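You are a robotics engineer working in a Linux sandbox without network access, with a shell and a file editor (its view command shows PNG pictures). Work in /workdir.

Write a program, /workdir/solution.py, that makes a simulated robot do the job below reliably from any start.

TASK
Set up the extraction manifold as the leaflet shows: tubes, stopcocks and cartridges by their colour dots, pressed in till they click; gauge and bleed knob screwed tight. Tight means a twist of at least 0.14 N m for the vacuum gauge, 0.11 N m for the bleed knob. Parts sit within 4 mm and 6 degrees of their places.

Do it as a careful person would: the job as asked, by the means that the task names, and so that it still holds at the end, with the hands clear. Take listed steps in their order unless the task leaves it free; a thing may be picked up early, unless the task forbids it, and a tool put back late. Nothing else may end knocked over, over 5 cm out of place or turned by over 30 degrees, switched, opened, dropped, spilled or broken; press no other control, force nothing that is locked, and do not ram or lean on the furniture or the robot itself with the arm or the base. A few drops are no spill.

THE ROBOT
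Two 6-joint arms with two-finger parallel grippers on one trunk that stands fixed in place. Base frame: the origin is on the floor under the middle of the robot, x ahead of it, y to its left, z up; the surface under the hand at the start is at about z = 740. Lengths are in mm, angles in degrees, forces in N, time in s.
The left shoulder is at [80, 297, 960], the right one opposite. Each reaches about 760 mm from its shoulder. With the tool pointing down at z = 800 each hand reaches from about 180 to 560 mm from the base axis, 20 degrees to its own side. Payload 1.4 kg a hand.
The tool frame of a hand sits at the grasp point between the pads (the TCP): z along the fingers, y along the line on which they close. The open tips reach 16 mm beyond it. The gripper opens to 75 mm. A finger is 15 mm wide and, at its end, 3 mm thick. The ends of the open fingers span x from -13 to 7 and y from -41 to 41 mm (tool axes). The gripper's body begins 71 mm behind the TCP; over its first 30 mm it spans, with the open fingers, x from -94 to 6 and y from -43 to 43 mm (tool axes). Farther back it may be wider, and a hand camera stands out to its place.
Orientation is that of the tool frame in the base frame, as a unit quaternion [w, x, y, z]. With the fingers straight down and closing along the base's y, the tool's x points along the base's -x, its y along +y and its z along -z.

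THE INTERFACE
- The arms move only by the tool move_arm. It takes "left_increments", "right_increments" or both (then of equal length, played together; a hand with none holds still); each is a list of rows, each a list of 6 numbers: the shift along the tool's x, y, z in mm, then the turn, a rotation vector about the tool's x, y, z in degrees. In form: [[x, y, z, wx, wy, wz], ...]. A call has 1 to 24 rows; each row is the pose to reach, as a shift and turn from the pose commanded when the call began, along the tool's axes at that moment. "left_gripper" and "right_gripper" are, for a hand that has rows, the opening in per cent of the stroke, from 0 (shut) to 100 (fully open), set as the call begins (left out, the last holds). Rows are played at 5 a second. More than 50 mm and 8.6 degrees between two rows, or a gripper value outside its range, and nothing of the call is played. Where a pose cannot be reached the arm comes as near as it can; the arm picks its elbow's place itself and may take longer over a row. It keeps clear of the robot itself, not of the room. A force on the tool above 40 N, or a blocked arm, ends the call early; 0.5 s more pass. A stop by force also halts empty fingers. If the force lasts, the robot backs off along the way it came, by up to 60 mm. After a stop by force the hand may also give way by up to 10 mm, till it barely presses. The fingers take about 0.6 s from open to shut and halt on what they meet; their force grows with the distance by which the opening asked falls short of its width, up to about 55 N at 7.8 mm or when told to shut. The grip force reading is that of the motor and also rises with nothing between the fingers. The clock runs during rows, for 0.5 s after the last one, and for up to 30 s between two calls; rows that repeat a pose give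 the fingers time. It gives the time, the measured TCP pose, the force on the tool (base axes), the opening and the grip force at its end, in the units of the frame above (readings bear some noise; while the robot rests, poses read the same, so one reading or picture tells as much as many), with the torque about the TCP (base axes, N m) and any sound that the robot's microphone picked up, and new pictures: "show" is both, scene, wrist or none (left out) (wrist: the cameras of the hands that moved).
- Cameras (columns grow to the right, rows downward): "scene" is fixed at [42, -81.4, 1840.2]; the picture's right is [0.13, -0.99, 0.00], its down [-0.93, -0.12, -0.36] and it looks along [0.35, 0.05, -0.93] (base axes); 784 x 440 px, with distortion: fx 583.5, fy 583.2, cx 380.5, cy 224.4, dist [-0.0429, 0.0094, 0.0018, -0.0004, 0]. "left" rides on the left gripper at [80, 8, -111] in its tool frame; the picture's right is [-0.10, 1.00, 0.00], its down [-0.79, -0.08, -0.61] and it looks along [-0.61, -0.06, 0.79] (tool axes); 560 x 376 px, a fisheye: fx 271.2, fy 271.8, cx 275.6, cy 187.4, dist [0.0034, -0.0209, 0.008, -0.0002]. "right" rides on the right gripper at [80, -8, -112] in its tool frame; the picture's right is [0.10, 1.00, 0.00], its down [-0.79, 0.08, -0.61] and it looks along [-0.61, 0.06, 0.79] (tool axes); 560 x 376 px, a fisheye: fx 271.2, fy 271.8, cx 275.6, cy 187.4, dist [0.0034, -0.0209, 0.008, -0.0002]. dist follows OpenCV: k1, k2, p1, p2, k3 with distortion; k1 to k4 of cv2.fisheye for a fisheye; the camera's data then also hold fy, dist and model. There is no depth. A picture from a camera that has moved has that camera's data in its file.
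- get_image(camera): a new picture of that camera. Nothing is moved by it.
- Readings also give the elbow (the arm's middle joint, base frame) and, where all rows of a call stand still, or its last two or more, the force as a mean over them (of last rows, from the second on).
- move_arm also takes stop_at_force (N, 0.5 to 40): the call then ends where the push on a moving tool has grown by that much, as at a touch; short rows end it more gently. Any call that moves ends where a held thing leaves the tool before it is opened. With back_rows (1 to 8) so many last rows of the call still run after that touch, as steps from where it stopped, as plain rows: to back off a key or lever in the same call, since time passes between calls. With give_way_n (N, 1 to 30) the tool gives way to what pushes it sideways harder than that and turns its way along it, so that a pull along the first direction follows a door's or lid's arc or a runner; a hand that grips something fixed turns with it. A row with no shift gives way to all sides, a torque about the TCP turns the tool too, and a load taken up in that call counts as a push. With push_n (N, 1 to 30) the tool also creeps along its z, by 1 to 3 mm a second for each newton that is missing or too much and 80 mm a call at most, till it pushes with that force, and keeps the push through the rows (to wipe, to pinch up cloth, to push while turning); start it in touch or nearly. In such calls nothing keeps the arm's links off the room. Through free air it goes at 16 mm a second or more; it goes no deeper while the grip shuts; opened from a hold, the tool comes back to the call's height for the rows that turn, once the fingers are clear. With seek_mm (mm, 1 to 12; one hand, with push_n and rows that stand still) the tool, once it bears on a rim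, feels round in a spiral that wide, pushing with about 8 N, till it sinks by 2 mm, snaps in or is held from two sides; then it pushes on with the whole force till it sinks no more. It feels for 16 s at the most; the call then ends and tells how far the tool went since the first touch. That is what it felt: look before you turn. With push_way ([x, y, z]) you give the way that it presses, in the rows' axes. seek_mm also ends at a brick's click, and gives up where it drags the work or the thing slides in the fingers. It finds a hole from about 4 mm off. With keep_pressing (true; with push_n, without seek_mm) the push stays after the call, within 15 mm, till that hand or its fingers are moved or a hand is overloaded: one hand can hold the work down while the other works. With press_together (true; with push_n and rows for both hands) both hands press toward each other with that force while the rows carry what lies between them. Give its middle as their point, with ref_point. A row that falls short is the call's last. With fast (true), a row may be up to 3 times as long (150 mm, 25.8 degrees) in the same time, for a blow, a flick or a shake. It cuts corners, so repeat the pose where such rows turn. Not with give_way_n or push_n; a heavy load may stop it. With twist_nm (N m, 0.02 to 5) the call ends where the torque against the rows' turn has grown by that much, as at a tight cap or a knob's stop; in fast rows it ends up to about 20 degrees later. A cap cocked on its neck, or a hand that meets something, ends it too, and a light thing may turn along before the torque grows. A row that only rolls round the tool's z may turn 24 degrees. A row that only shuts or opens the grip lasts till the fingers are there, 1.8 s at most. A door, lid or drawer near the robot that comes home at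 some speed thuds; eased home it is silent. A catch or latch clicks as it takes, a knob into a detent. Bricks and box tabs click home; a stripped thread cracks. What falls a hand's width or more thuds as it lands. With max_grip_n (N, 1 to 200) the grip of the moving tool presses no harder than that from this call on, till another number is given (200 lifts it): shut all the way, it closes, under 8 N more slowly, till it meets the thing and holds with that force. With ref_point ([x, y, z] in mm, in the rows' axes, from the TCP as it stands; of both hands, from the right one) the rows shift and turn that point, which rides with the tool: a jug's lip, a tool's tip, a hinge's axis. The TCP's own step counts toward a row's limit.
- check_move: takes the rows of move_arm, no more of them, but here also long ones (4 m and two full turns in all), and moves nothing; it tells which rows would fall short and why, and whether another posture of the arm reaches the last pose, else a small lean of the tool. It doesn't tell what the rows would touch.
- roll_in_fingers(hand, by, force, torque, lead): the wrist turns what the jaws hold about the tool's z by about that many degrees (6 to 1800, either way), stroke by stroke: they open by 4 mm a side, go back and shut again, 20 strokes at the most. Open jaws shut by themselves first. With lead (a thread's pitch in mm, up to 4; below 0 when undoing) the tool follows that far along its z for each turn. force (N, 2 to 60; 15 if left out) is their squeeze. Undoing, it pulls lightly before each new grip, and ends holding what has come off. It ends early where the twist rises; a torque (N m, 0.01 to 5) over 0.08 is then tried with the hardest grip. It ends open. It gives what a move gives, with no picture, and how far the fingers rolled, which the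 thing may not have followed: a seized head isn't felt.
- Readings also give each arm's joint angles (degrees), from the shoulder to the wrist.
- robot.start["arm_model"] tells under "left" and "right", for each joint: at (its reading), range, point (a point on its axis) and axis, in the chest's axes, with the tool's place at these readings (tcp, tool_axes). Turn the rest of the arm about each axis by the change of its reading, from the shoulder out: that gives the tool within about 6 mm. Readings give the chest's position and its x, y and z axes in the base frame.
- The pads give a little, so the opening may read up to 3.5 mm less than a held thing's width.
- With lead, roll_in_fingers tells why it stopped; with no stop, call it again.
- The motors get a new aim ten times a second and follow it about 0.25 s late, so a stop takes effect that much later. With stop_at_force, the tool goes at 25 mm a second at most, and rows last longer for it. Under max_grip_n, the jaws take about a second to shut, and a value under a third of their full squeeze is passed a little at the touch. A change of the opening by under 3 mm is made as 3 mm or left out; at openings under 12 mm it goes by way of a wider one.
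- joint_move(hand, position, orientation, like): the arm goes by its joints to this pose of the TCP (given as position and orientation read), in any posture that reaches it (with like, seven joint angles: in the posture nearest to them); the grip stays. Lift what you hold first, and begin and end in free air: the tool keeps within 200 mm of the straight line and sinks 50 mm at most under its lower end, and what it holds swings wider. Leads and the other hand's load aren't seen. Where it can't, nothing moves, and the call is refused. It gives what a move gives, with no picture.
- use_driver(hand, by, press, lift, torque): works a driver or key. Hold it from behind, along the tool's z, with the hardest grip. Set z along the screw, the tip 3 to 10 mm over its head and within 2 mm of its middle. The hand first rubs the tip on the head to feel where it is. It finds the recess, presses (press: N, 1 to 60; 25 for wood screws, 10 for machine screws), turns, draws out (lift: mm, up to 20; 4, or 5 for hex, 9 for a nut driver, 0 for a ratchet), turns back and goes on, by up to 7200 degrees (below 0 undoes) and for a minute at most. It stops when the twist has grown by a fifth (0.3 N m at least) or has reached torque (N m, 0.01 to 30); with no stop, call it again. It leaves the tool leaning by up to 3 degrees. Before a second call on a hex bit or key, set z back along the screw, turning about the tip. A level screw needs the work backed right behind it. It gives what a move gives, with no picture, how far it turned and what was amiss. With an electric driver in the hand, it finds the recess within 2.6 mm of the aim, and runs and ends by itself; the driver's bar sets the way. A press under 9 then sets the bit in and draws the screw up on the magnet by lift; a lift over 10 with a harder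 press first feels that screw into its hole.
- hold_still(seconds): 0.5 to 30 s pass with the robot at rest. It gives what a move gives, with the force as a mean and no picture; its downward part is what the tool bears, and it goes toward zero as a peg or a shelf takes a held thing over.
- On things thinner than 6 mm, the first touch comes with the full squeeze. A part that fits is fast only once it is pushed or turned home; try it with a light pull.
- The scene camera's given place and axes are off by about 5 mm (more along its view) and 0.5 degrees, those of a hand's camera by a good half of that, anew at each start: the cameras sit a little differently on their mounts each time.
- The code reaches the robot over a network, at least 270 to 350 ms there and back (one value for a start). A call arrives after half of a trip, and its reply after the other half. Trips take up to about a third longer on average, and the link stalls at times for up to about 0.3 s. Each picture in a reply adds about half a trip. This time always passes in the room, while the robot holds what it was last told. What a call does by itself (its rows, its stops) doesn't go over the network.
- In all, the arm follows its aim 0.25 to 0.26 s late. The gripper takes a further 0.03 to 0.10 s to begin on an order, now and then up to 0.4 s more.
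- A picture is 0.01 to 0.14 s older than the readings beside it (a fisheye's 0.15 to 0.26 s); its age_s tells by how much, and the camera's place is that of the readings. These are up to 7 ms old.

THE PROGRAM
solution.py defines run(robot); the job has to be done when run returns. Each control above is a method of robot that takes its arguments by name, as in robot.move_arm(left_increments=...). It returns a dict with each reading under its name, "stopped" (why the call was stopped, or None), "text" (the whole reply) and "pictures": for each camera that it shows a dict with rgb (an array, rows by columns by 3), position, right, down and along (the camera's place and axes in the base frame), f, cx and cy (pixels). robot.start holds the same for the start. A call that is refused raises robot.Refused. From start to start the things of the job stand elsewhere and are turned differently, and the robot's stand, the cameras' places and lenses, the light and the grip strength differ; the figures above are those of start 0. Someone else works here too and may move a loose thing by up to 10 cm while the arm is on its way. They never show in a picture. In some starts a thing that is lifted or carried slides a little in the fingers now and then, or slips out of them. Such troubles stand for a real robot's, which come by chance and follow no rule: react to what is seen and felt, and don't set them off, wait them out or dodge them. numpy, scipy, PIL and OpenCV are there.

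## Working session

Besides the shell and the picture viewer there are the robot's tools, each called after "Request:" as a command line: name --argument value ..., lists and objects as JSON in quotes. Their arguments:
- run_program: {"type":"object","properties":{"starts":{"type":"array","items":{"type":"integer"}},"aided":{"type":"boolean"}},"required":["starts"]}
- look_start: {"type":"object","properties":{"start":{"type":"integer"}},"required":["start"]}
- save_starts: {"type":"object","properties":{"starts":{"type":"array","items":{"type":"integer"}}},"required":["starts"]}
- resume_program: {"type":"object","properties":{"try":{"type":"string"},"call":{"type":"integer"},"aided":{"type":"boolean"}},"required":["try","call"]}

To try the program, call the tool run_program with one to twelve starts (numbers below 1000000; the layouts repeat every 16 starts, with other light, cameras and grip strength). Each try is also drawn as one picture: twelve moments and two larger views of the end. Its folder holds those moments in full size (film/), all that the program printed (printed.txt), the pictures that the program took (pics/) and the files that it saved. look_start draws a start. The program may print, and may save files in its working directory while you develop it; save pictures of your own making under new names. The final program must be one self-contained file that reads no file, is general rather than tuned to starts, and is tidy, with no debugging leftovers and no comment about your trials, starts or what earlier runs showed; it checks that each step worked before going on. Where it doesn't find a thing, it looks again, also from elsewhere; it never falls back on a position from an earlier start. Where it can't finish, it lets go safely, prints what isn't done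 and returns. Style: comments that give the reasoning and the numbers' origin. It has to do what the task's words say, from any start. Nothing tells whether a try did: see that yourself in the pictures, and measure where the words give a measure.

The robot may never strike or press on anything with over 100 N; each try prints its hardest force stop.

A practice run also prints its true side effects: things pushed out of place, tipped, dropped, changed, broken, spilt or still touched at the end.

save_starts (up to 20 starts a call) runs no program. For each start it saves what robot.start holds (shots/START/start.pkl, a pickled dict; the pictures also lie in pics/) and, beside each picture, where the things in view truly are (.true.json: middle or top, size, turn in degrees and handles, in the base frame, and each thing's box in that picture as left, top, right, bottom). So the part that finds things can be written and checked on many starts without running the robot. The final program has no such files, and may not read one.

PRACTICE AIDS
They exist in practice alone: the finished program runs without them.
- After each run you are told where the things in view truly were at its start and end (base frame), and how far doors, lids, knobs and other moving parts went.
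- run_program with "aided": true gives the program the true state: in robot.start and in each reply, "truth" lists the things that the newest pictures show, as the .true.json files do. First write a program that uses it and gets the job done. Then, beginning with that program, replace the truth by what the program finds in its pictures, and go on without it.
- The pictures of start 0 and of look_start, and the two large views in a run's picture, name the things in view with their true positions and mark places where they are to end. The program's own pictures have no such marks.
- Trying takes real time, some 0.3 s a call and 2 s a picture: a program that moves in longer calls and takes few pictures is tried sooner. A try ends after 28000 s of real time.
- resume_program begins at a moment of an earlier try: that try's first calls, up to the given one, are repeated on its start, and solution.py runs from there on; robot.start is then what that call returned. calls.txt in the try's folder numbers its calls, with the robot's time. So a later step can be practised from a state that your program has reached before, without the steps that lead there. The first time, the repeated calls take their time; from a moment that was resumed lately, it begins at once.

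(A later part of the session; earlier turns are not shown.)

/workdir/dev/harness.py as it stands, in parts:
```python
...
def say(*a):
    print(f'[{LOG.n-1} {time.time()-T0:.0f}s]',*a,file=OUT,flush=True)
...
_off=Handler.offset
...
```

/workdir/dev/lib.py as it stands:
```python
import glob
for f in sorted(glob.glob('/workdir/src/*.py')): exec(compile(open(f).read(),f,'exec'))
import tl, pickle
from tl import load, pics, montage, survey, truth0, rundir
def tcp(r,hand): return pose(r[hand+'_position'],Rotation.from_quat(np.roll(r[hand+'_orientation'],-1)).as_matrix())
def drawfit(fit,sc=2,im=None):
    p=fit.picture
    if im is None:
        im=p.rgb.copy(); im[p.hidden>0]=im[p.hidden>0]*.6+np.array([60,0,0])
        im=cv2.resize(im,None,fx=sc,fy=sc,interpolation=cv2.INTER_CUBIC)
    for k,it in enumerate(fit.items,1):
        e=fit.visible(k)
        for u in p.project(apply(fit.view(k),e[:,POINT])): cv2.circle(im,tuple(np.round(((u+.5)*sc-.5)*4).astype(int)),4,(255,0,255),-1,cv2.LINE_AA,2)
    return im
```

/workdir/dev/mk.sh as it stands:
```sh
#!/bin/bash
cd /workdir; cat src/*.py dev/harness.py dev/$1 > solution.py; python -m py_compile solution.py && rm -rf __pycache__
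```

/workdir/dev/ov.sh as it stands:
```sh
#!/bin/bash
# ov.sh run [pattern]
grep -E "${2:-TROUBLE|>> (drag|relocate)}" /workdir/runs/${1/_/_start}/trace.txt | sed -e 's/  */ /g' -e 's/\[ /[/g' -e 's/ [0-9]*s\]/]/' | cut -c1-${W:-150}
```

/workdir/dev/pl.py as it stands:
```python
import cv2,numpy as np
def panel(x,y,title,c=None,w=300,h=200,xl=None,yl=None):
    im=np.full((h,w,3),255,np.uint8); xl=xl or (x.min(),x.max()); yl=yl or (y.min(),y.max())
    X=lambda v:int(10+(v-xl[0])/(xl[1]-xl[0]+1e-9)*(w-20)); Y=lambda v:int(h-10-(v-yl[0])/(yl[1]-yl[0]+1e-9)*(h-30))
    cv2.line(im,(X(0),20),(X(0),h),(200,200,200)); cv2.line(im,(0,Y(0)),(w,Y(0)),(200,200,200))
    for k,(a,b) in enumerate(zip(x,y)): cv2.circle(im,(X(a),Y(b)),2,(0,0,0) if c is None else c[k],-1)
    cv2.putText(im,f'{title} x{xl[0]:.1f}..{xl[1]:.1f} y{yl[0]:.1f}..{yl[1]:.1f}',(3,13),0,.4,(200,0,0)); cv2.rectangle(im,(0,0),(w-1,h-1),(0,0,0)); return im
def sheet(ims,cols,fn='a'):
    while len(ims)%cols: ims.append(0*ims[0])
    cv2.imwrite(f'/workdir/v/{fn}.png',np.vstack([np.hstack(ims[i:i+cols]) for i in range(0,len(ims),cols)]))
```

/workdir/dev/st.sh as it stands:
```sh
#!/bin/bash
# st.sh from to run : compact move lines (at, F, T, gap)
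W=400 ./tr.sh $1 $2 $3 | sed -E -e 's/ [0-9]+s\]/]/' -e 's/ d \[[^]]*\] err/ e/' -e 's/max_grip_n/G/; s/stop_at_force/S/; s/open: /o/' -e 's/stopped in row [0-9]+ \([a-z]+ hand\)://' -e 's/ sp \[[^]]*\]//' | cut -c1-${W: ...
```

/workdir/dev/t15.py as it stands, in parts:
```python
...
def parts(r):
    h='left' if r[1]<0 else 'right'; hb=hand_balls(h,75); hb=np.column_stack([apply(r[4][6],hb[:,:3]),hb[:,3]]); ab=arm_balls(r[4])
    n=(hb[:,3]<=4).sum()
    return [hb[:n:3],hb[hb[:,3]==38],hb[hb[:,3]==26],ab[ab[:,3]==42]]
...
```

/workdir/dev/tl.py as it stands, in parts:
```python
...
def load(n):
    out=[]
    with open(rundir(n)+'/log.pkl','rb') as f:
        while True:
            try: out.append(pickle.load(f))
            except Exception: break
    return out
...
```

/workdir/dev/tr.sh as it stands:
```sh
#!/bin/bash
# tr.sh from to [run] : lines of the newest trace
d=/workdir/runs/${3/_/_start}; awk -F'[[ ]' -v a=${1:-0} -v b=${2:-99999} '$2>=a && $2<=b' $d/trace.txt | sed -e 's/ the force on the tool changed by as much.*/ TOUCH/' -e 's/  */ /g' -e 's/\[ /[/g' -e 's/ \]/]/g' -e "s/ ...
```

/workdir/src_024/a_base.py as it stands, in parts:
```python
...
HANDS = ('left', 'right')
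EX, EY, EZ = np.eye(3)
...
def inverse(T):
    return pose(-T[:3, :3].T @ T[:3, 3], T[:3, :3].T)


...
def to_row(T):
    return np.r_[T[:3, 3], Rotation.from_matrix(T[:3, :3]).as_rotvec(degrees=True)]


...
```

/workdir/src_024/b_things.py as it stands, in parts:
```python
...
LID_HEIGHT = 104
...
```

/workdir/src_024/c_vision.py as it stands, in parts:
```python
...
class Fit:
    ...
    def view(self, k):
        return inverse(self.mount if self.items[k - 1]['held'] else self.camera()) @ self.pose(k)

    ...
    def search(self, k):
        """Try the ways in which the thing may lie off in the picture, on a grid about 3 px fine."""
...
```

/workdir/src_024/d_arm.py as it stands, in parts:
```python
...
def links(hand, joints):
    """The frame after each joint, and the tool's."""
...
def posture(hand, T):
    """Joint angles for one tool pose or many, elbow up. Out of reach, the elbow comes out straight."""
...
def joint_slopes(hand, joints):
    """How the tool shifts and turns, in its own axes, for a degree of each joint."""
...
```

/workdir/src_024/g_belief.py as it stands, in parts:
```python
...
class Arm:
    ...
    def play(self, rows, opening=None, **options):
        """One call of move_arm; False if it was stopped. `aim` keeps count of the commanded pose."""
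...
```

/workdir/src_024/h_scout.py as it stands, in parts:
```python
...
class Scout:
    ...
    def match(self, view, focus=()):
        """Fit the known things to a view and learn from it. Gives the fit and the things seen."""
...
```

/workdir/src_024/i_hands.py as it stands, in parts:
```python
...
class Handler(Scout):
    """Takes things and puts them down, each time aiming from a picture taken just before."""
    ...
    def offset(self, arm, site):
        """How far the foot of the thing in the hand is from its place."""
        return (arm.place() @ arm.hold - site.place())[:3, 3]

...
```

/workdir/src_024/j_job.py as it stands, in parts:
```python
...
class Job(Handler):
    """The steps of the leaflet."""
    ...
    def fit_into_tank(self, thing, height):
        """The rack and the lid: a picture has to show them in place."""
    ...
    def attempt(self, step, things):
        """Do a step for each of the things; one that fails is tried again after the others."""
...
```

```bash
cd /workdir/dev; cat > lg.py <<'E'
import sys,re,numpy as np
from tl import load
L=load(sys.argv[1].replace('_','_start'))
for a in sys.argv[2:]:
    i,name,kw,o=L[int(a)]; h='left' if any('left' in k for k in kw) else 'right'
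    print(i,np.round(kw[h+'_increments'][-1],1),o[h+'_joint angles'],np.round(o[h+'_position']),[l[:330] for l in o['text'].split('\n') if not re.match(r'(left|right)_|time|chest|stops so|(left|right) joints allow|truth|$',l)])
E
python lg.py 024_38 714 715 716 717 718 719 733 734 735 736 737; python lg.py 024_34 138 139;  python lg.py 024_3 503 504 505
```

```text
714 [-18.5   0.5   1.1  -0.1  -4.3   0.1] [47.3, 43.4, 0.0, 60.7, 24.3, 88.7, -1.3] [ 475. -154.  966.] []
715 [26.5 -0.9 -4.7  0.2  5.5 -0. ] [47.4, 44.1, 0.0, 60.3, 24.9, 88.5, -1.6] [ 473. -154.  960.] ['heard: snap', 'stopped in row 10 (left hand): the arm was blocked; the commanded pose is now the measured one']
716 [-0.6  1.3  0.5 -0.3 -0.9 -0.3] [47.3, 43.9, 0.0, 60.9, 24.4, 88.6, -1.4] [ 474. -153.  960.] []
717 [0. 0. 0. 0. 0. 0.] [47.3, 43.7, 0.0, 60.8, 24.2, 88.7, -1.4] [ 474. -154.  963.] ["left hand out of reach, approached as far as the arm can: row 1 (row 1: the arm can't take that pose from this posture; short by 0.0 mm and 4.0 degrees)"]
718 [-23.   -0.  -19.1   0.    0.    0. ] [47.2, 40.1, 0.0, 64.6, 24.1, 88.6, -1.4] [ 466. -144.  973.] []
719 [ 19.5  -1.1 -60.7  -0.    0.1   0.1] [47.1, 25.1, 0.0, 83.1, 20.7, 88.5, -1.5] [ 428. -100.  994.] []
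733 [ 2.3  3.2  4.8 -0.  -0.   0. ] [40.0, 44.6, 0.0, 54.2, 34.4, 65.7, -24.6] [ 486. -125.  981.] []
734 [ 6.5 -0.9  3.6  0.3  0.4 -0.3] [39.9, 44.5, 0.0, 56.2, 33.1, 65.7, -24.7] [ 485. -123.  972.] []
735 [-1.8 -0.   0.1  0.  -0.1  0.1] [39.9, 44.5, 0.0, 56.1, 33.1, 65.7, -24.7] [ 485. -123.  972.] []
736 [-0.5 -0.4  0.4  0.1  0.  -0. ] [40.1, 44.6, 0.0, 55.3, 33.3, 65.7, -24.6] [ 485. -126.  976.] []
737 [ 8.2 -0.   4.5  0.1  0.4 -0.3] [40.0, 44.7, 0.0, 56.8, 31.6, 65.4, -24.7] [ 486. -126.  969.] []
138 [ -1.   -3.  -35.8   0.1   0.1   0. ] [-37.8, -16.8, 0.0, 126.8, 73.7, 93.1, 50.7] [ 194. -373.  946.] []
139 [ 51.4  24.1 148.8  10.8  31.3   0.8] [-38.3, 16.0, 0.0, 133.0, 55.5, 80.9, 49.0] [ 212. -345.  835.] ["right hand out of reach, approached as far as the arm can: row 8 (row 8: the arm would meet the robot's body; short by 16.0 mm and 3.0 degrees)"]Traceback (most recent call last):
  File "/workdir/dev/lg.py", line 6, in <module>
    print(i,np.round(kw[h+'_increments'][-1],1),o[h+'_joint angles'],np.round(o[h+'_position']),[l[:330] for l in o['text'].split('\n') if not re.match(r'(left|right)_|time|chest|stops so|(left|right) joints allow|truth|$',l)])
                     ~~^^^^^^^^^^^^^^^^^
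KeyError: 'right_increments'
```

```bash
cd /workdir/dev; W=175 ./st.sh 700 714 024_38; for n in 3 5 33 34 36 38 39 41 42 43 46; do echo -n "$n: blocked $(grep -c blocked ../runs/024_start$n/trace.txt) short $(grep -c 'out of reach' ../runs/024_start$n/trace.txt) | "; ./ov.sh 024_$n '>> (release|put)' | grep -A1 'cartridge@lid' | grep release | sed -E 's/.*off//; s/tilt//' | tr '\n' ' '; echo; done
```

```text
[700] l 1 e [0.4 -0.9 0.2] 0.1 at [478.6 -154.5 964.5] F [-2.1 2.8 -1.1] T [3 3 -1] gap 18.2 {S: 8}
[700] offset [0.4 -0.8 10.7]
[701] l 1 e [0.5 -1.1 1.2] 0.1 at [478.7 -154.7 965.] F [0.5 -0.7 -0.1] T [1 0 0] gap 18.2 {S: 8}
[701] offset [0.6 -1.2 11.2]
[702] l 5 e [1.4 1.3 2.9] 0.6 at [479.5 -152.3 960.7] F [-0.8 0.3 4.9] T [8 11 3] gap 18.1 
[703] l 5 e [3.5 -3.6 8.1] 2.4 at [478.7 -151.2 960.4] F [0.4 -0.6 4.4] T [3 5 4] gap 18.1 
[704] l 2 e [-0.2 1.1 0.5] 0.2 at [479.3 -151.2 960.9] F [-0.7 0.7 -1.6] T [0 -2 0] gap 18.1 
[704] offset [1.4 1.9 7.1]
[704] offset [1.4 1.9 7.1]
[705] l 3 e [0.5 0.4 -1.2] 0.4 at [479.7 -150.8 974.6] F [0.1 0.7 -0.2] T [-1 1 2] gap 18.1 
[706] l 1 e [0. 0.2 2.2] 0.2 at [478.3 -153.3 976.] F [-2.2 1.5 -0.9] T [0 1 -2] gap 18.1 
[707] look l d [-1.3 -0.3 0.2 -0. -0. 0.] lid:180/64 HELD [-0.2 -0.1 0. 0.2 -0.7 -0.] 27 0.57
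[707] offset [1.6 -0.7 23.1]
[708] l 5 e [-1.5 0.1 -1.6] 0.4 at [476. -153.4 965.5] F [2.1 -3.2 -0.4] T [0 0 0] gap 18.1 {S: 8}
[709] l 1 e [0.3 0.4 0.1] 0.2 at [477.7 -153.1 964.6] F [3.3 -2.6 1.3] T [6 0 -2] gap 18.1 {S: 8}
[709] offset [0.2 0.2 11.1]
[710] l 5 e [0.1 -0.7 3.7] 0.6 at [477.6 -154.2 961.2] F [-3.1 2.7 1.6] T [4 6 -4] gap 17.9 
[711] l 5 e [5.3 -3.4 8.8] 2.0 at [478.5 -152.8 961.7] F [2.6 -2.2 3.7] T [1 1 4] gap 17.9 
[712] l 2 e [-0.1 0.6 0.4] 0.1 at [477.5 -153.5 962.] F [0.6 -1.3 2.6] T [7 7 3] gap 17.9 
[712] offset [0.3 -0.6 8.5]
[713] l 13 e [3.4 -4.8 12.7] 2.4 at [471.9 -148.7 956.4] F [-1.5 1. 7.8] T [10 9 -4] gap 17.9 
[714] l 2 e [-4.2 4.2 0.8] 1.0 at [473.3 -149.3 957.3] F [-2.2 2.2 7.3] T [18 17 -2] gap 17.9 
[714] offset [-4.5 4.3 3.7]
3: blocked 0 short 0 |  [-0.8 1.1 -0.7]  1.6  [-3.8 1.5 -0.7]  1.0  [-5.4 6.8 -2.2]  1.2  [-2.8 -0.5 -39.3]  0.6  [-5.8 7.6 0.4]  1.6 
5: blocked 0 short 0 |  [-6.4 8.3 -0.9]  0.6  [-1.7 0. 0.1]  0.4  [-3.3 5.6 1.6]  1.2  [-2. 2.9 1.1]  1.7  [-1.9 1.7 0.3]  0.1 
33: blocked 0 short 0 |  [-4. 5. 0.2]  1.4  [-0.6 1. -0.8]  1.9  [-1.5 2.2 1.9]  0.2  [0. 1.1 1.5]  0.8  [-0.9 -0.5 1.3]  1.5 
34: blocked 1 short 0 |  [-1.2 0. -2.5]  1.0  [-2.8 5.1 -1. ]  0.3  [-3.2 2.2 -1. ]  0.7  [-3.1 2.1 0.2]  2.3  [-1.2 1.6 0.8]  1.1 
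36: blocked 0 short 0 |  [-0.9 1.1 -0.4]  0.9  [-0.8 1.2 0.2]  0.3  [-0.6 1.7 1. ]  0.4  [-0.2 1.1 1.2]  0.3  [-1.6 0.3 1.8]  1.3 
38: blocked 1 short 0 |  [-3.8 4.3 -1.1]  1.9  [-3. 0.5 -0.9]  1.4  [-5.5 5.6 -2. ]  0.9  [-20.6 8.5 -29.5]  5.9  [-3.7 4. -0.1]  2.5 
39: blocked 0 short 0 |  [-3.2 4.8 -2.1]  1.1  [-0.6 0.4 -0.4]  2.4  [-2.1 0.8 0.9]  1.0  [1. -0.8 -0.6]  1.0  [-1.3 3.7 0.4]  1.2 
41: blocked 0 short 0 |  [2. -0.5 -1.4]  0.5  [-2.8 3.6 -0.3]  1.2  [-4. 1.6 -0.6]  1.2  [-5.2 3.3 0.3]  1.3  [-8.7 5.1 -1. ]  2.6 
42: blocked 1 short 0 |  [-2.4 0.1 -2.2]  1.6  [-1.7 0.5 -0.9]  0.4  [-3.6 4.2 -0.7]  0.6  [-1.9 1.3 -0.8]  2.1  [-1.9 1.1 -1.1]  2.6 
43: blocked 1 short 0 |  [-2.9 0.9 -0.9]  0.8  [-2.4 0.7 -0.6]  1.2  [-7. 5.1 0.5]  1.6  [-3.5 1.2 -0.8]  1.6  [-1.6 2.4 -0.4]  0.7 
46: blocked 1 short 0 |  [-0.8 -0.4 -0.8]  0.8  [-5.8 5.9 -1.4]  2.4  [-5.1 4.7 -1.1]  0.8  [-5.7 5.5 -0.1]  0.9  [-5.7 3.3 -0.1]  0.7 
```

```bash
cd /workdir/dev; cat o1.txt o2.txt; cat > t55.py <<'E'
import re,glob,sys,numpy as np
rows=[]
for f in sorted(glob.glob(f'/workdir/runs/{sys.argv[1]}*/trace.txt')):
    run=f.split('start')[1].split('/')[0]; L=open(f).read().split('\n'); kind=None; cur=None; prev=''
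    for l in L:
        m=re.search(r'>> seize .* (left|right) lean(-?\d+)',l)
        if m: lean=m[1][0]+m[2]; kind=None
        m=re.search(r'>> put (?:(\w+) )?(\w+)@lid',l)
        if m: kind=m[2]; cur=None
        if kind is None: continue
        if 'look' in l: cur=None
        m=re.search(r'\] [lr] (\d+) d',l)
        if m:
            prev=l
            if 'snap' in l:
                if cur is None: cur=dict(run=run,n=l.split()[0][1:],kind=kind,lean=lean,o=[],snap=None); rows.append(cur)
                cur['snap']=len(cur['o'])
        m=re.search(r'offset \[(.*)\]',l)
        if m and re.search(r'\] [lr] 2 d',prev) and 'stop_at' not in prev and l.split()[0]==prev.split()[0]:
            if cur is None: cur=dict(run=run,n=l.split()[0][1:],kind=kind,lean=lean,o=[],snap=None); rows.append(cur)
            cur['o'].append(np.array(m[1].split(),float)); prev=''
for kind in ('plug','stopcock','cartridge'):
    R=[r for r in rows if r['kind']==kind and r['o']]
    for ok in (1,0):
        S=sorted([r for r in R if (r['snap'] is not None)==ok],key=lambda r:r['o'][0][2])
        print(kind,'ok' if ok else 'miss',len(S),' '.join(f"{r['o'][0][2]:.1f}/{np.hypot(*r['o'][0][:2]):.0f}"+(f"s{r['snap']}" if ok else '') for r in S))
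print(sorted({(r['run'],r['lean']) for r in rows if r['kind']=='cartridge'}))
E
python t55.py 024
```

```text
plug ok 11 -0.8/1s1 -0.2/0s1 0.3/1s1 0.4/1s1 0.4/1s1 1.0/1s1 2.7/3s1 3.2/1s1 4.7/1s2 4.8/1s1 5.6/1s2
plug miss 0 
stopcock ok 55 -1.1/1s1 -0.8/1s1 -0.1/2s1 0.0/1s1 0.2/1s1 0.2/1s1 0.3/2s1 0.3/0s1 0.5/2s1 0.5/0s1 0.7/1s1 0.7/1s1 0.8/1s1 0.8/1s1 0.8/1s2 0.9/0s1 1.1/2s1 1.1/1s1 1.1/2s2 1.2/0s1 1.3/2s2 1.4/1s1 1.4/1s1 1.4/0s1 1.4/0s2 1.4/1s1 1.5/1s1 1.6/1s1 1.6/0s1 1.7/1s1 1.7/1s2 1.9/0s2 1.9/1s1 2.3/3s1 2.7/1s1 2.8/1s1 2.8/2s1 2.9/1s1 3.0/1s1 3.1/3s1 3.1/2s1 3.4/2s1 3.4/1s1 3.4/2s1 3.8/2s2 3.8/1s1 3.9/1s1 4.0/1s2 4.2/1s2 4.7/2s2 4.7/2s1 5.0/1s1 5.2/2s1 5.3/1s1 7.2/1s1
stopcock miss 9 6.4/1 7.0/1 7.5/2 8.3/6 8.4/3 8.8/4 8.9/1 9.2/4 9.6/3
cartridge ok 53 5.0/1s1 5.0/2s1 5.4/2s1 5.5/1s1 5.5/1s1 5.6/3s1 5.7/1s1 5.8/0s2 5.9/0s2 5.9/1s2 6.1/1s2 6.3/1s1 6.3/0s1 6.3/1s1 6.3/1s1 6.3/1s2 6.4/2s1 6.4/1s1 6.5/1s1 6.6/2s1 6.6/1s2 6.6/1s1 6.6/0s1 6.6/0s1 6.6/1s2 6.7/3s1 6.7/1s1 6.7/1s1 6.7/2s1 6.7/0s1 6.7/0s1 6.8/1s1 6.8/1s1 6.8/1s1 6.9/0s1 6.9/1s1 6.9/2s1 6.9/1s1 7.0/1s1 7.1/1s1 7.1/1s1 7.3/2s1 7.3/1s2 7.4/0s1 7.5/1s2 7.6/2s1 8.0/1s1 8.2/0s2 8.3/0s1 8.3/2s2 8.5/1s2 8.7/1s2 9.4/2s1
cartridge miss 30 6.8/3 7.1/2 7.2/1 7.2/2 7.2/1 7.4/3 7.4/1 7.5/2 7.5/1 7.5/3 7.5/1 7.6/1 7.6/1 7.7/2 7.7/1 7.8/1 7.8/0 7.8/1 7.8/1 7.9/2 7.9/1 8.2/3 8.2/0 8.3/0 8.3/0 8.5/3 8.8/3 8.8/3 9.1/2 9.8/4
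[('3', 'l45'), ('3', 'l50'), ('3', 'l55'), ('3', 'l60'), ('33', 'l25'), ('33', 'l30'), ('33', 'l40'), ('33', 'r20'), ('34', 'l40'), ('34', 'l45'), ('34', 'l75'), ('36', 'l35'), ('36', 'l40'), ('38', 'l45'), ('38', 'l50'), ('38', 'l55'), ('38', 'l60'), ('39', 'l35'), ('39', 'l45'), ('39', 'r15'), ('39', 'r20'), ('41', 'l40'), ('41', 'l50'), ('41', 'l55'), ('41', 'l60'), ('42', 'l55'), ('43', 'l45'), ('43', 'l50'), ('43', 'l55'), ('46', 'l35'), ('46', 'l40'), ('46', 'l45'), ('46', 'l55'), ('5', 'l35'), ('5', 'l40')]
```

```bash
cd /workdir/dev; cat > t56.py <<'E'
from lib import *
np.set_printoptions(precision=2,suppress=True,linewidth=200)
def tau(o,h):
    T=tcp(o,h); q=np.delete(o[h+'_joint angles'],2); R=T[:3,:3].T
    return np.r_[np.degrees(R@o[h+'_wrist_force'])/1000,R@o[h+'_ft_torque']]@joint_slopes(h,q),q
if __name__=='__main__':
  for run in ('38','3','42','36'):
    L=load('024_start'+run)
    for h in HANDS:
        X=[]; pq=None
        for i,name,kw,o in L:
            if name=='move_arm' and 'refused' not in o and h+'_increments' in kw:
                t,q=tau(o,h)
                if pq is not None and np.abs(q-pq).max()>8 and 'max_grip_n' not in kw: X.append(t)
                pq=q
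        X=np.array(X); print(run,h[0],len(X),'mean',X.mean(0),'sd',X.std(0),'p95',np.percentile(np.abs(X),95,axis=0))
E
OMP_NUM_THREADS=1 python t56.py; cat o1.txt o2.txt
```

```text
38 l 96 mean [-0.    0.08  0.1   0.06 -0.01  0.01] sd [0.24 0.32 0.43 0.33 0.08 0.04] p95 [0.48 0.62 0.75 0.67 0.17 0.09]
38 r 143 mean [ 0.04  0.02  0.03  0.   -0.03  0.01] sd [0.22 0.48 0.55 0.35 0.1  0.05] p95 [0.42 1.07 1.08 0.58 0.21 0.09]
3 l 119 mean [ 0.02  0.06  0.06  0.06 -0.   -0.  ] sd [0.31 0.35 0.54 0.42 0.11 0.05] p95 [0.57 0.78 0.98 0.83 0.21 0.08]
3 r 116 mean [0.01 0.12 0.12 0.04 0.   0.01] sd [0.28 0.41 0.53 0.41 0.11 0.05] p95 [0.51 0.8  0.96 0.74 0.2  0.11]
42 l 143 mean [-0.04  0.12  0.18  0.14  0.01 -0.01] sd [0.29 0.31 0.46 0.37 0.09 0.05] p95 [0.6  0.63 0.91 0.76 0.19 0.13]
42 r 70 mean [-0.01  0.16  0.2   0.1  -0.01  0.01] sd [0.26 0.46 0.55 0.39 0.1  0.06] p95 [0.53 1.08 1.15 0.75 0.21 0.11]
36 l 156 mean [ 0.    0.1   0.14  0.1  -0.   -0.01] sd [0.25 0.33 0.51 0.38 0.09 0.05] p95 [0.5  0.68 0.99 0.77 0.17 0.1 ]
36 r 72 mean [0.01 0.19 0.19 0.07 0.   0.01] sd [0.31 0.49 0.55 0.35 0.12 0.05] p95 [0.63 1.25 1.29 0.71 0.25 0.1 ]
Not done: the knob (the knob is no longer in its hole).
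42 744 745 109
```

```bash
cd /workdir/dev; cat > x10.py <<'E'
MAXT=8; MAXS=3600
def torques(arm,force,torque):
    R=arm.read[:3,:3].T
    return np.r_[np.degrees(R@force)/1000,R@torque]@joint_slopes(arm.hand,arm.joints)
def bear(arm,force,gain=0.8):
    lever=arm.read[:3,:3]@arm.hold[:3,3]/1000
    miss=torques(arm,arm.force-force*EZ,arm.torque-np.cross(lever,force*EZ))
    aim=links(arm.hand,posture(arm.hand,arm.aim)+np.clip(gain*np.degrees(miss/np.array([400,400,350,20,10,10])),-6,6))[6]
    row=to_row(inverse(arm.aim)@aim); row/=max(1,np.linalg.norm(row[3:])/8.4)
    arm.play([row]*2)
def show(self,arm,site,f):
    with np.printoptions(precision=2):
        say('PRESS',f,'dq',posture(arm.hand,arm.aim)-posture(arm.hand,arm.read),'tau',-torques(arm,arm.force,arm.torque),'off',_off(self,arm,site),'F',arm.force,'rot',to_row(inverse(self.T0)@arm.read)[3:],arm.heard[:8].strip())
def click_home(self,arm,site,trusting):
    if site.thing.kind!='cartridge': return _ch(self,arm,site,trusting)
    arm.heard=''; self.T0=arm.read; aim0=arm.aim; show(self,arm,site,0)
    for f in (4,6,8,10,12,14,16,18,20,22,24,26,28,28):
        bear(arm,f); show(self,arm,site,f); o=_off(self,arm,site)
        if np.hypot(*o[:2])>12 or o[2]<-10 or 'blocked' in arm.text: break
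    for f in (20,12,6,2,0,0):
        if f<arm.force[2]+3: bear(arm,f); show(self,arm,site,f)
    self.match(arm.view()); self.offset(arm,site)
    arm.load.done='snap' in arm.heard
    return arm.load.done
_ch=Handler.click_home; Handler.click_home=click_home
def body(job):
    w=job.world; by=lambda k,c:[t for t in w.parts[k] if t.colour==c][0]
    job.attempt(lambda lid: job.fit_into_tank(lid,LID_HEIGHT),[w.lid])
    job.attempt(job.fit_on_lid,[by('stopcock',c) for c in ('blue','green','yellow')])
    job.attempt(job.fit_on_lid,[by('cartridge',c) for c in ('blue','green','yellow')])
Job.finish=lambda s:None
E
./mk.sh x10.py
```

```text
(no output)
```

Request:
run_program --starts '[38]' --aided true

```text
start 38: the program ran to its end; ended at 711 s after 408 calls; force stops 0; side effects: none; picture: runs/025_start38/film.png
truly, at the start (base frame, mm): manifold rack middle [433.0, -443.0, 794.0], turned -96.0 degrees; manifold lid middle [640.0, -531.0, 761.0], turned -144.0 degrees; red collection tube middle [506.0, 160.0, 794.0], turned -77.0 degrees; yellow collection tube middle [525.0, 78.0, 794.0], turned -77.0 degrees; green collection tube middle [487.0, 242.0, 794.0], turned -77.0 degrees; blue collection tube middle [516.0, 119.0, 794.0], turned -77.0 degrees; purple collection tube middle [497.0, 201.0, 794.0], turned -77.0 degrees; red stopcock middle [419.0, 97.0, 779.0], turned -77.0 degrees; red extraction cartridge middle [450.0, 190.0, 781.0], turned -77.0 degrees; yellow stopcock middle [391.0, 219.0, 779.0], turned -77.0 degrees; yellow extraction cartridge middle [469.0, 108.0, 781.0], turned -77.0 degrees; green stopcock middle [428.0, 56.0, 779.0], turned -77.0 degrees; green extraction cartridge middle [459.0,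 149.0, 781.0], turned -77.0 degrees; blue stopcock middle [400.0, 178.0, 779.0], turned -77.0 degrees; blue extraction cartridge middle [478.0, 67.0, 781.0], turned -77.0 degrees; purple stopcock middle [409.0, 138.0, 779.0], turned -77.0 degrees
truly, at the end (base frame, mm): manifold rack middle [433.0, -443.0, 794.0], turned -96.0 degrees; manifold lid middle [485.0, -173.0, 865.0], turned -92.0 degrees; red collection tube middle [506.0, 160.0, 794.0], turned -77.0 degrees; yellow collection tube middle [525.0, 78.0, 794.0], turned -77.0 degrees; green collection tube middle [487.0, 242.0, 794.0], turned -77.0 degrees; blue collection tube middle [516.0, 119.0, 794.0], turned -77.0 degrees; purple collection tube middle [497.0, 201.0, 794.0], turned -77.0 degrees; red extraction cartridge middle [450.0, 190.0, 781.0], turned -77.0 degrees; yellow stopcock middle [484.0, -119.0, 896.0], turned -92.0 degrees; yellow extraction cartridge middle [488.0, -119.0, 942.0], turned -100.0 degrees; green stopcock middle [483.0, -155.0, 896.0], turned -94.0 degrees; green extraction cartridge middle [486.0, -155.0, 942.0], turned -133.0 degrees; blue stopcock middle [481.0, -191.0, 896.0], turned -94.0 degrees; blue extraction cartridge middle [484.0, -191.0, 942.0], turned -98.0 degrees; purple stopcock middle [409.0, 138.0, 779.0], turned -77.0 degrees; purple extraction cartridge middle [575.0, 347.0, 749.0], turned 82.0 degrees
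calls 409 real 1511s cpu 50s troubles 2
```

```bash
cd /workdir/dev; ./ov.sh 025_38 'TROUBLE|>> (seize.*cart|release)'; W=170 ./ov.sh 025_38 'PRESS' | sed -e 's/PRESS //; s/ \]/]/g' | head -22
```

```text
[84] TROUBLE the lid was not seen where it had been
[90] TROUBLE the fingers do not get round the lid
[126] >> release off [0.4 1. -2.1] tilt 0.1
[153] >> release off [-1.9 1. -1.2] tilt 1.1
[176] >> release off [-0.3 0.7 -0.2] tilt 0.3
[202] >> release off [-3.1 -0.5 -1.4] tilt 0.1
[205] >> seize blue cartridge@tray[63. 0. 4.] right lean30 tilt0 h45
[243] >> release off [-0.3 0.9 0. ] tilt 0.8
[246] >> seize green cartridge@tray[-21. 0. 4.] left lean50 tilt0 h45
[283] >> release off [-1.5 1.1 0.6] tilt 2.1
[286] >> seize yellow cartridge@tray[21. 0. 4.] left lean45 tilt0 h45
[405] >> release off [2.7 1.4 0.9] tilt 3.0
[222] 0 dq [0.06 -0.06 0.64 -0.48 -0.07 -0.05] tau [0. 1.65 1.48 0.44 0.01 -0.03] off [1.11 -0.35 6.6] F [0.6 0.2 4.1] rot [0. 0. 0.] 
[223] 4 dq [-0.04 -0.1 0.66 -0.64 -0.07 0.07] tau [0.37 1.13 0.26 -0.39 -0.17 0.07] off [1.12 0.31 6.5] F [-2.3 -1.5 2.8] rot [-0.03 0. -0.11] 
[224] 6 dq [0.02 -0.11 0.98 1.34 0.69 -0.06] tau [-0.68 2.42 2.03 0.56 0.29 -0.1] off [0.95 -1.2 5.53] F [-0.1 1.6 5.8] rot [0.14 0.25 -0.27] 
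[225] 8 dq [0.21 0.11 0.76 1.98 -0.04 0.18] tau [0.25 2.67 2.18 0.57 -0.1 0.05] off [0.49 -0.29 4.9] F [0.2 -0.6 6.4] rot [-0.27 0.2 -0.04] 
[226] 10 dq [0.22 0.31 0.69 2.95 0.55 -0.09] tau [-0.22 4. 3.31 0.87 0.1 -0.04] off [0.4 -1.07 4.01] F [0.2 0.6 9.7] rot [-0.16 0.21 -0.07] 
[227] 12 dq [0.3 0.39 0.81 3.39 0.51 -0.04] tau [-0.51 3.19 2.48 0.58 0.21 -0.04] off [0.09 -0.98 3.71] F [-0.7 1. 7.6] rot [-0.28 0.31 -0.03] 
[228] 14 dq [0.38 0.3 1.36 4.55 0.17 0.3] tau [-0.11 5.13 3.97 0.93 0.07 -0.03] off [-1.08 -0.72 1.64] F [-0.7 0.1 12.2] rot [-0.53 0.9 -0.3] 
[229] 16 dq [0.26 0.61 1.19 5.73 0.14 0.26] tau [0.1 5.75 4.69 1.22 -0.01 0.02] off [-2.48 -0.56 0.65] F [0.3 -0.2 13.8] rot [-0.46 1.02 -0.43] 
[230] 18 dq [0.19 0.71 0.95 6.88 0.51 -0.09] tau [-0.38 5.71 5.09 1.63 0.17 -0.03] off [-3.01 -0.68 -2.04] F [1.7 1.3 13.6] rot [-0.36 1.17 -0.45] : snap
[231] 20 dq [0.24 0.86 1.03 7.27 0.38 0.14] tau [-0.05 7.11 5.94 1.65 0.1 -0.07] off [-3.1 -0.26 -3.64] F [0.8 0.4 17.] rot [-0.57 1.29 -0.74] : snap
[232] 22 dq [0.35 0.96 1.32 7.62 0.53 0.2] tau [0.3 7.56 6.2 1.7 -0.03 -0.03] off [-3.4 -0.95 -4.32] F [0.6 -0.5 17.9] rot [-0.56 1.5 -0.62] : snap
[233] 24 dq [0.08 1.09 1.44 8.14 0.94 0.06] tau [0.17 8.87 7.07 1.76 0.06 -0.04] off [-5.47 -0.93 -6.47] F [0. -0.4 21.2] rot [-0.3 2.01 -0.79] : snap
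[234] 26 dq [-0.06 1.33 1.44 9.12 0.89 -0.15] tau [-0.18 9.83 8.25 2.29 0.2 -0.09] off [-5.89 -1.12 -7.36] F [1.4 0.8 23.6] rot [-0.04 2.05 -0.73] : snap
[235] 28 dq [-0.06 1.52 1.2 9.49 0.42 0.01] tau [0.38 9.33 8.05 2.37 -0.03 -0.01] off [-6.11 -1.03 -9.07] F [2.5 -0.3 22.4] rot [-0.04 2.05 -0.73] : snap
[236] 28 dq [-0.04 1.52 1.23 9.46 0.83 -0.19] tau [0.26 10.13 7.79 1.7 0.04 -0.01] off [-6.1 -2.21 -11.54] F [-0.9 -0.9 24.5] rot [0.19 2.29 -0.68] : snap
[237] 20 dq [0.05 1.11 1.68 8.71 0.98 -0.23] tau [-0.22 9.18 7.3 1.8 0.19 -0.1] off [-5.51 -2.8 -10.22] F [-0.2 0.5 22.] rot [0.18 2.43 -0.66] : snap
[238] 12 dq [0.46 1.27 1.09 7.1 0.83 0.05] tau [-0.02 8.48 6.67 1.57 0.12 -0.03] off [-3.94 -3.14 -6.1] F [-0.5 -0.1 20.4] rot [-0.22 1.64 -0.23] : snap
[239] 6 dq [0.26 0.48 1.18 4.54 0.52 0.01] tau [0.37 5.68 4.2 0.85 -0.09 0.02] off [-1.33 -0.46 -2.95] F [-1.2 -1.2 13.5] rot [-0.44 1.16 -0.31] : snap
[240] 2 dq [0.37 0.18 0.74 3.19 0.95 -0.04] tau [-0.35 3.11 3.3 1.41 0.19 -0.09] off [0.26 -1.38 -0.78] F [2.8 1.6 7.2] rot [-0.37 0.68 -0.23] : snap
[241] 0 dq [0.13 -0.21 0.38 0.18 0.18 0.32] tau [0.2 0.15 -0.45 -0.46 -0.07 0.01] off [1.09 1.45 -0.21] F [-2.1 -1. 0.3] rot [-0.63 0.42 -0.41] : snap
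[242] 0 dq [0.25 -0.19 0.57 0.94 0.53 0.13] tau [-0.04 0.21 0.67 0.52 0.02 -0.01] off [0.56 0.48 0.4] F [1.9 0.6 0.4] rot [-0.58 0.55 -0.17] : snap
[265] 0 dq [0.16 -0.11 0.82 -0.6 0.62 0.34] tau [0. 1.44 1.1 0.46 0.05 -0.02] off [0.5 -0.46 7.19] F [0.6 -0.6 2.6] rot [0. 0. 0.] 
```

```bash
cd /workdir/dev; W=400 ./tr.sh 255 406 025_38 | grep -E 'PRESS|look' | sed -E -e 's/ [0-9]+s\]/]/; s/PRESS //; s/ dq.*off//; s/ rot \[[^]]*\]//; s/ sp \[[^]]*\]//; s/(stand|leaflet|rack):[0-9/]+ //g' | awk '/look/{printf "\n%s\n",$0; next} {n++; if(n%2==1 || $2==0) printf "%s %s %s %s F%s%s | ", $2,$3,$4,$5,$9,$11}' | cut -c1-520; cat o1.txt o2.txt | grep -v Not
```

```text
[259] look l d [-0.1 -0.8 -0.7 0. 0.1 0.3] lid:146/72 HELD [0.5 -0.1 0.9 0.4 -0.4 -0.] 31 0.66

[261] look l d [0. -2.7 0. 0.1 0.1 0.1] lid:154/72 HELD [0.2 0. 0.9 0.2 -0.4 -0.] 28 0.6
0 [0.5 -0.46 7.19] F2.6] | 6 [-1.35 -2.42 5.48] F1.1] | 10 [-2.12 -1.09 3.02] F9.8] | 14 [-3.44 0.57 -1.75] F12.9] | 18 [-3.19 1.89 -3.01] F16.2] | 22 [-3.6 4.06 -7.] F18.9] | 20 [-5.47 2.87 -11.41] F20.4]snap | 6 [-4.05 0.3 -4.5] F10.8]snap | 0 [-1.31 0.83 -0.24] F2.2]snap | 0 [-0.96 0.88 0.13] F-1.4]snap | 
[283] look l d [-0.5 -0.3 0.3 -0.1 -0. 0.] lid:146/66 HELD [-0.2 -0.1 0.8 0.2 0.8 -0.] 20 0.5

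[289] look l d [0.7 0.5 1.2 -0.1 0.2 0.] lid:112/59 tank:56/98 tray:235/80

[297] look l d [0.2 -0.8 -0.2 -0.1 -0. 0.1] lid:186/70 HELD [-0.5 -1.1 -0.6 -2.2 -0.8 0.1] 36 0.71

[299] look l d [-0.1 0. -0.6 0. -0. -0.] lid:188/70 HELD [-0.6 -1. -0.6 -1.5 -0.6 0.1] 25 0.49
0 [2.14 -1.32 7.9] F2.7] | 6 [1.96 -2.7 6.8] F2.5] | 10 [1.15 -2.65 5.22] F8.4] | 14 [-1.72 -2.39 2.07] F14.6] | 18 [-2.31 -0.68 -0.1] F17.9] | 22 [-2.59 1. -2.65] F22.5] | 26 [-2.13 2.23 -5.72] F24.2] | 28 [-3.21 2.43 -10.59] F25.] | 12 [-1.93 0.56 -2.27] F21.5] | 2 [1.82 -1.95 5.63] F5.] | 0 [1.94 -1.99 6.63] F1.9] | 0 [0.99 -1.95 7.45] F2.1] | 
[323] look l d [-0.9 -1.1 -0.7 0. -0.1 -0.] lid:181/68 HELD [-0.4 -0.6 -0.6 -0.5 -1.1 0.1] 27 0.56

[326] look l d [1.1 -1.2 0.6 0. 0.1 0.2] lid:186/70 HELD [-0.8 -1. -0.3 -2. -0.2 0.1] 24 0.49
0 [3.44 -1.78 8.53] F3.4] | 4 [3.48 -1.64 8.34] F2.9] | 8 [1.11 -2.53 6.5] F9.6] | 12 [1. -1.65 5.21] F11.7] | 16 [1.46 1.83 2.54] F14.7] | 20 [0.14 2.31 -0.04] F17.6] | 24 [-1.52 2.61 -3.7] F21.9] | 28 [-4.18 1.93 -9.81] F25.9] | 20 [-3.26 2.55 -8.84] F22.1] | 6 [-0.8 -1.25 3.22] F14.6] | 0 [1.57 -2.44 7.46] F4.6] | 0 [1.97 -1.79 8.29] F0.5] | 
[352] look l d [-0.1 1.1 -0.2 -0.1 -0.1 -0.1] lid:182/68 HELD [-1.3 -1. -1.3 -1. 3.7 0.1] 31 0.62

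[355] look l d [1.2 0.7 0.3 -0.1 0.1 0.1] lid:182/67 HELD [-0.7 -1.1 -0.5 -1.7 -0.6 0.1] 33 0.67
0 [2.25 -1.79 7.59] F1.8] | 6 [1.85 -1.65 6.02] F6.4] | 10 [0.44 -2.17 4.03] F9.8] | 14 [0.33 0.79 2.5] F14.1] | 18 [0.32 1.48 1.] F17.2] | 22 [-0.52 3.71 -2.91] F21.2] | 26 [-2.6 3.03 -6.78] F22.2] | 20 [-2.68 3.63 -9.29] F22.5] | 6 [0.09 0.38 1.78] F13.] | 0 [0.95 0.56 7.46] F1.5] | 0 [1.83 0.94 7.36] F2.8] | 
[380] look l d [-0.5 -1.8 -0.7 0.2 -0. -0.] lid:179/68 HELD [-1.2 -0.9 -1. -1. 2.6 0.1] 33 0.67

[383] look l d [0.6 -0.6 0.3 -0. 0.1 0.1] lid:179/67 HELD [-1. -0.9 -0.7 -1.7 1. 0.1] 37 0.76
0 [-1.07 0.11 5.5] F6.4] | 6 [-2.22 -0.59 5.01] F-1.1] | 10 [-3.18 1.21 0.79] F9.1] | 14 [-4.29 2.51 -1.86] F14.8] | 18 [-3.83 4.05 -3.75] F16.7] | 22 [-6.3 4.34 -10.48] F20.1]snap | 12 [-4.5 3.44 -7.03] F14.]snap | 2 [-1.22 1.5 -2.13] F1.7]snap | 0 [-1.57 1.83 -1.62] F1.9]snap | 0 [-2.26 1.01 -1.03] F4.7]snap | 
[405] look l d [-1.5 1. -0.4 0. -0.2 -0.1] lid:174/68 HELD [-0.3 -0.2 -0.3 0.6 -1. 0.] 20 0.44
42 744 745 109
3 843 844 131
5 831 832 143
12 407 408 66
33 885 886 111
36 739 740 113
34 804 805 121
38 804 805 120
39 757 758 94
41 659 660 102
43 770 771 119
46 648 649 104
```

```bash
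cd /workdir/dev; cat > t57.py <<'E'
# drift of the foot between the last hover reading and the landing, in (outward, sideways)
import re,glob,sys,numpy as np
np.set_printoptions(precision=1,suppress=True,linewidth=200)
rows=[]
for f in sorted(sum((glob.glob(f'/workdir/runs/{a}*/trace.txt') for a in sys.argv[1:]),[])):
    L=open(f).read().split('\n'); kind=None; last=None; att=0
    for i,l in enumerate(L):
        m=re.search(r'>> seize .* (left|right) lean(-?\d+)',l)
        if m: lean=int(m[2]); hand=m[1]; kind=None
        m=re.search(r'>> put (?:(\w+) )?(\w+)@lid',l)
        if m: kind=m[2]; att=0
        if not kind: continue
        v=lambda s,k:np.array(re.search(k+r' \[([^]]*)\]',s)[1].split(),float)
        if 'offset' in l and "'stop_at_force': 8" in L[i-1] and re.search(r'\] [lr] \d+ d',L[i+1]) and 'stop_at' not in L[i+1]:
            o=v(l,'offset'); a=v(L[i-1],'at'); b=v(L[i+1],'at'); r=a[:2]-(60,300 if hand=='left' else -300); R=np.linalg.norm(r); r/=R; M=np.array([[r[0],r[1],0],[-r[1],r[0],0],[0,0,1]])
            ok=False
            for x in L[i+1:]:
                if 'snap' in x: ok=True
                if 'look' in x or '>>' in x: break
            rows.append((kind,lean,R,att,ok,M@o,M@(o+b-a),v(L[i+1],' F')[2])); att+=1
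for kind in ('stopcock','cartridge'):
  for ok in (1,0):
    S=[r for r in rows if r[0]==kind and r[4]==ok and r[3]<2]
    A=np.array([r[5] for r in S]); B=np.array([r[6] for r in S])
    print(kind,ok,len(S),'lean',np.mean([r[1] for r in S]).round(),'hover',A.mean(0),A.std(0),'landed',B.mean(0),B.std(0),'F',np.mean([r[7] for r in S]).round(1))
from pl import *
ims=[]
for kind in ('stopcock','cartridge'):
    S=[r for r in rows if r[0]==kind]; c=[(0,160,0) if r[4] else (0,0,255) for r in S]; A=np.array([r[5] for r in S]); B=np.array([r[6] for r in S])
    ims+=[panel(A[:,0],A[:,1],kind[:4]+' hover',c,330,300,(-5,5),(-5,5)),panel(B[:,0],B[:,1],'landed',c,330,300,(-5,5),(-5,5)),panel(B[:,0],B[:,2],'out,z',c,330,300,(-5,5),(0,10))]
sheet(ims,3)
E
python t57.py 023 024 025
```

```text
stopcock 1 66 lean 30.0 hover [-0.  -0.1  9.5] [0.4 0.3 1.1] landed [-0.   0.3  4.1] [0.7 0.5 1.6] F 1.8
stopcock 0 8 lean 38.0 hover [-0.1  0.   9.4] [0.3 0.3 1.1] landed [ 1.1 -0.1  7. ] [1.1 0.6 0.5] F 5.1
cartridge 1 62 lean 43.0 hover [ 0.   0.  10.5] [0.4 0.4 1.1] landed [ 0.2 -0.   6.5] [0.6 0.6 0.7] F 4.1
cartridge 0 34 lean 43.0 hover [ 0.1 -0.1 10.4] [0.6 0.5 1. ] landed [0.7 0.2 7.4] [1.  0.6 0.6] F 4.1
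```

View /workdir/v/a.png

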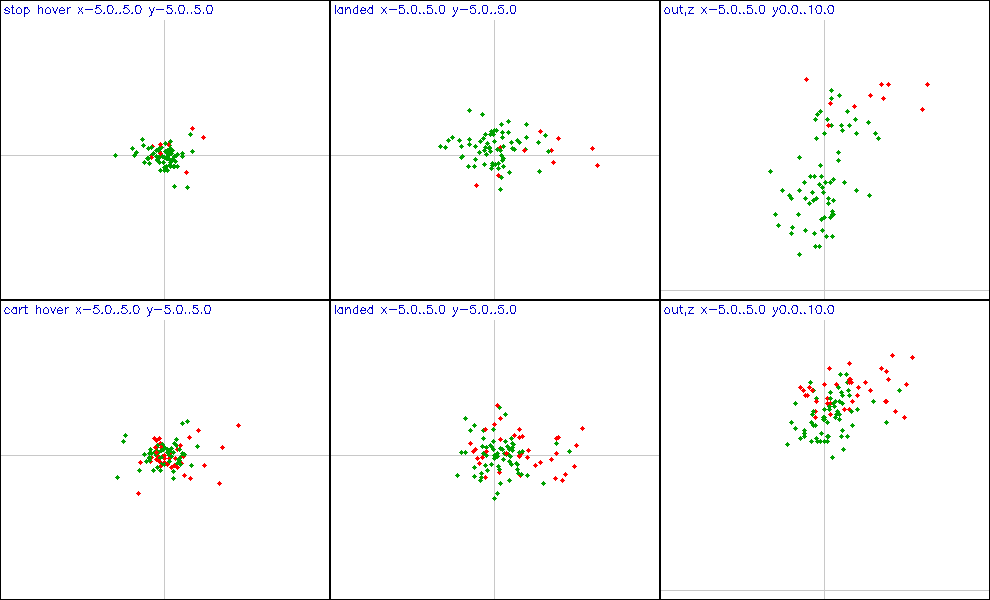

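```bash
cd /workdir/dev; W=170 ./ov.sh 025_38 'PRESS' | sed -e 's/PRESS //; s/ \]/]/g' | awk -F'[][]' '$2>=310 && $2<=319 || $2>=273 && $2<=277'; python - <<'E'
from tl import load
L=load('025_start38')
for n in (316,): print(L[n][3]['text'][:900])
print([ (L[n][3]['left_finger_gap'],round(L[n][3]['time']-L[n-1][3]['time'],1)) for n in range(308,320)])
E
```

```text
[273] 18 dq [0.06 1.57 0.52 11.63 0.69 0.55] tau [0.29 9.75 6.55 2.46 0.12 0.02] off [-3.19 1.89 -3.01] F [0. 0.8 16.2] rot [-0.11 1.05 -0.47] 
[274] 20 dq [-0.01 1.15 1.79 12.09 0.82 0.43] tau [0.06 11.23 7.93 3.24 0.16 -0.02] off [-4.07 3.42 -6.33] F [1.1 -1.1 18.6] rot [-0.24 1.99 -0.52] 
[275] 22 dq [0.1 1.66 1.16 13.25 1.21 0.55] tau [-0.4 11.37 8.05 3.29 0.32 -0.05] off [-3.6 4.06 -7.] F [0.7 -1.7 18.9] rot [-0.17 1.81 -0.49] 
[276] 24 dq [-0.02 1.75 1.13 14.66 0.95 0.62] tau [-0.59 10.88 7.52 3.01 0.33 -0.01] off [-5.6 2.66 -10.9] F [-0.3 -1. 17.9] rot [0.1 2.06 -0.52] : snap
[277] 20 dq [0.06 1.52 1.91 14.36 0.34 0.58] tau [0.38 12.29 7.93 2.78 0.09 0.02] off [-5.47 2.87 -11.41] F [-1.1 2.1 20.4] rot [0.08 2.34 -0.56] : snap
[310] 18 dq [0.16 1.23 1.94 11.19 0.11 0.48] tau [0.05 10.42 7.2 2.71 0. 0.03] off [-2.31 -0.68 -0.1] F [0.6 -0.5 17.9] rot [0.66 1. -0.46] 
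[311] 20 dq [0.16 1.3 1.91 11.41 0.3 0.48] tau [0.59 10.61 7. 2.4 -0.11 0.04] off [-2.87 0.03 -1.68] F [0. 1.4 18.2] rot [0.69 1.25 -0.36] 
[312] 22 dq [0.13 1.83 1.38 13.53 0.77 0.17] tau [-0.31 13.03 8.95 3.29 0.11 -0.03] off [-2.59 1. -2.65] F [0.1 -0.9 22.5] rot [0.45 1.2 -0.54] 
[313] 24 dq [0.22 1.41 2.25 13.14 0.62 0.43] tau [0.36 12.64 8.44 2.94 -0.04 0.02] off [-2.47 0.88 -3.87] F [0.1 0.8 21.8] rot [0.62 1.51 -0.49] 
[314] 26 dq [0.25 2.05 1.39 15.51 0.85 0.22] tau [-0.57 14.08 9.88 3.81 0.18 -0.04] off [-2.13 2.23 -5.72] F [0.6 -2. 24.2] rot [0.39 1.47 -0.67] 
[315] 28 dq [0.13 2.25 0.99 16.16 0.39 0.46] tau [0.17 13.33 9.28 3.52 0. 0.04] off [-4.23 1.02 -8.93] F [1.2 -0.7 22.9] rot [0.65 1.65 -0.55] 
[316] 28 dq [0.26 2.04 2. 16.34 0.6 0.27] tau [-0.17 14.55 9.67 3.36 0.07 -0.03] off [-3.21 2.43 -10.59] F [-0.8 0.3 25.] rot [0.52 2.09 -0.7] 
[317] 20 dq [0.15 2.01 1.36 15.32 0.43 0.4] tau [-0.17 12.61 8.57 3.13 0.06 0.02] off [-3.78 1.22 -9.22] F [-0.1 -0.3 21.6] rot [0.56 1.77 -0.62] 
[318] 12 dq [0.23 1.98 0.9 12.16 0.24 0.36] tau [0.18 12.41 8.06 2.62 -0. 0.01] off [-1.93 0.56 -2.27] F [-1.1 1.5 21.5] rot [0.44 0.91 -0.6] 
[319] 6 dq [0.24 0.82 1.29 7.64 0.34 0.28] tau [-0.01 6.67 4.44 1.57 0.01 -0.02] off [-0.1 -1.13 2.97] F [-0.4 0.3 11.4] rot [0.43 0.38 -0.67] 
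time: 598.0
left_position: [482.9, -121.0, 951.5]
left_orientation: [0.346, 0.38, 0.846, -0.143]
left_wrist_force: [-0.8, 0.3, 25.0]
left_ft_torque: [-0.11, -0.09, 0.04]
left_finger_gap: 18.1
left_finger_force: 60.2
left_joint angles: [44.7, 45.7, 0.0, 55.6, 34.6, 88.7, -3.1]
left_elbow: [208.0, 152.9, 1144.1]
right_position: [280.9, -562.8, 977.6]
right_orientation: [0.167, 0.429, 0.885, -0.069]
right_wrist_force: [-0.1, 0.0, 1.2]
right_ft_torque: [0.0, -0.02, 0.01]
right_finger_gap: 37.1
right_finger_force: 0.0
right_joint angles: [-50.5, 5.8, 0.0, 99.1, 54.3, 89.2, 1.5]
right_elbow: [90.0, -336.0, 1222.9]
left joints allow a turn about the tool's z of: [110.0, -120.0]
chest position: [-0.3, 0.0, 960.0]
chest axes: [[1.0, 0.0, 0.0004], [0.0, 1.0, -0.0001], [-0.0004, 0.0001, 1.0]]
[(18.1, 1.2), (18.1, 1.2), (18.1, 1.2), (18.1, 1.2), (18.1, 1.2), (18.1, 1.2), (18.1, 1.2), (18.1, 1.3), (18.1, 1.2), (18.1, 1.2), (18.1, 1.3), (18.1, 1.2)]
```

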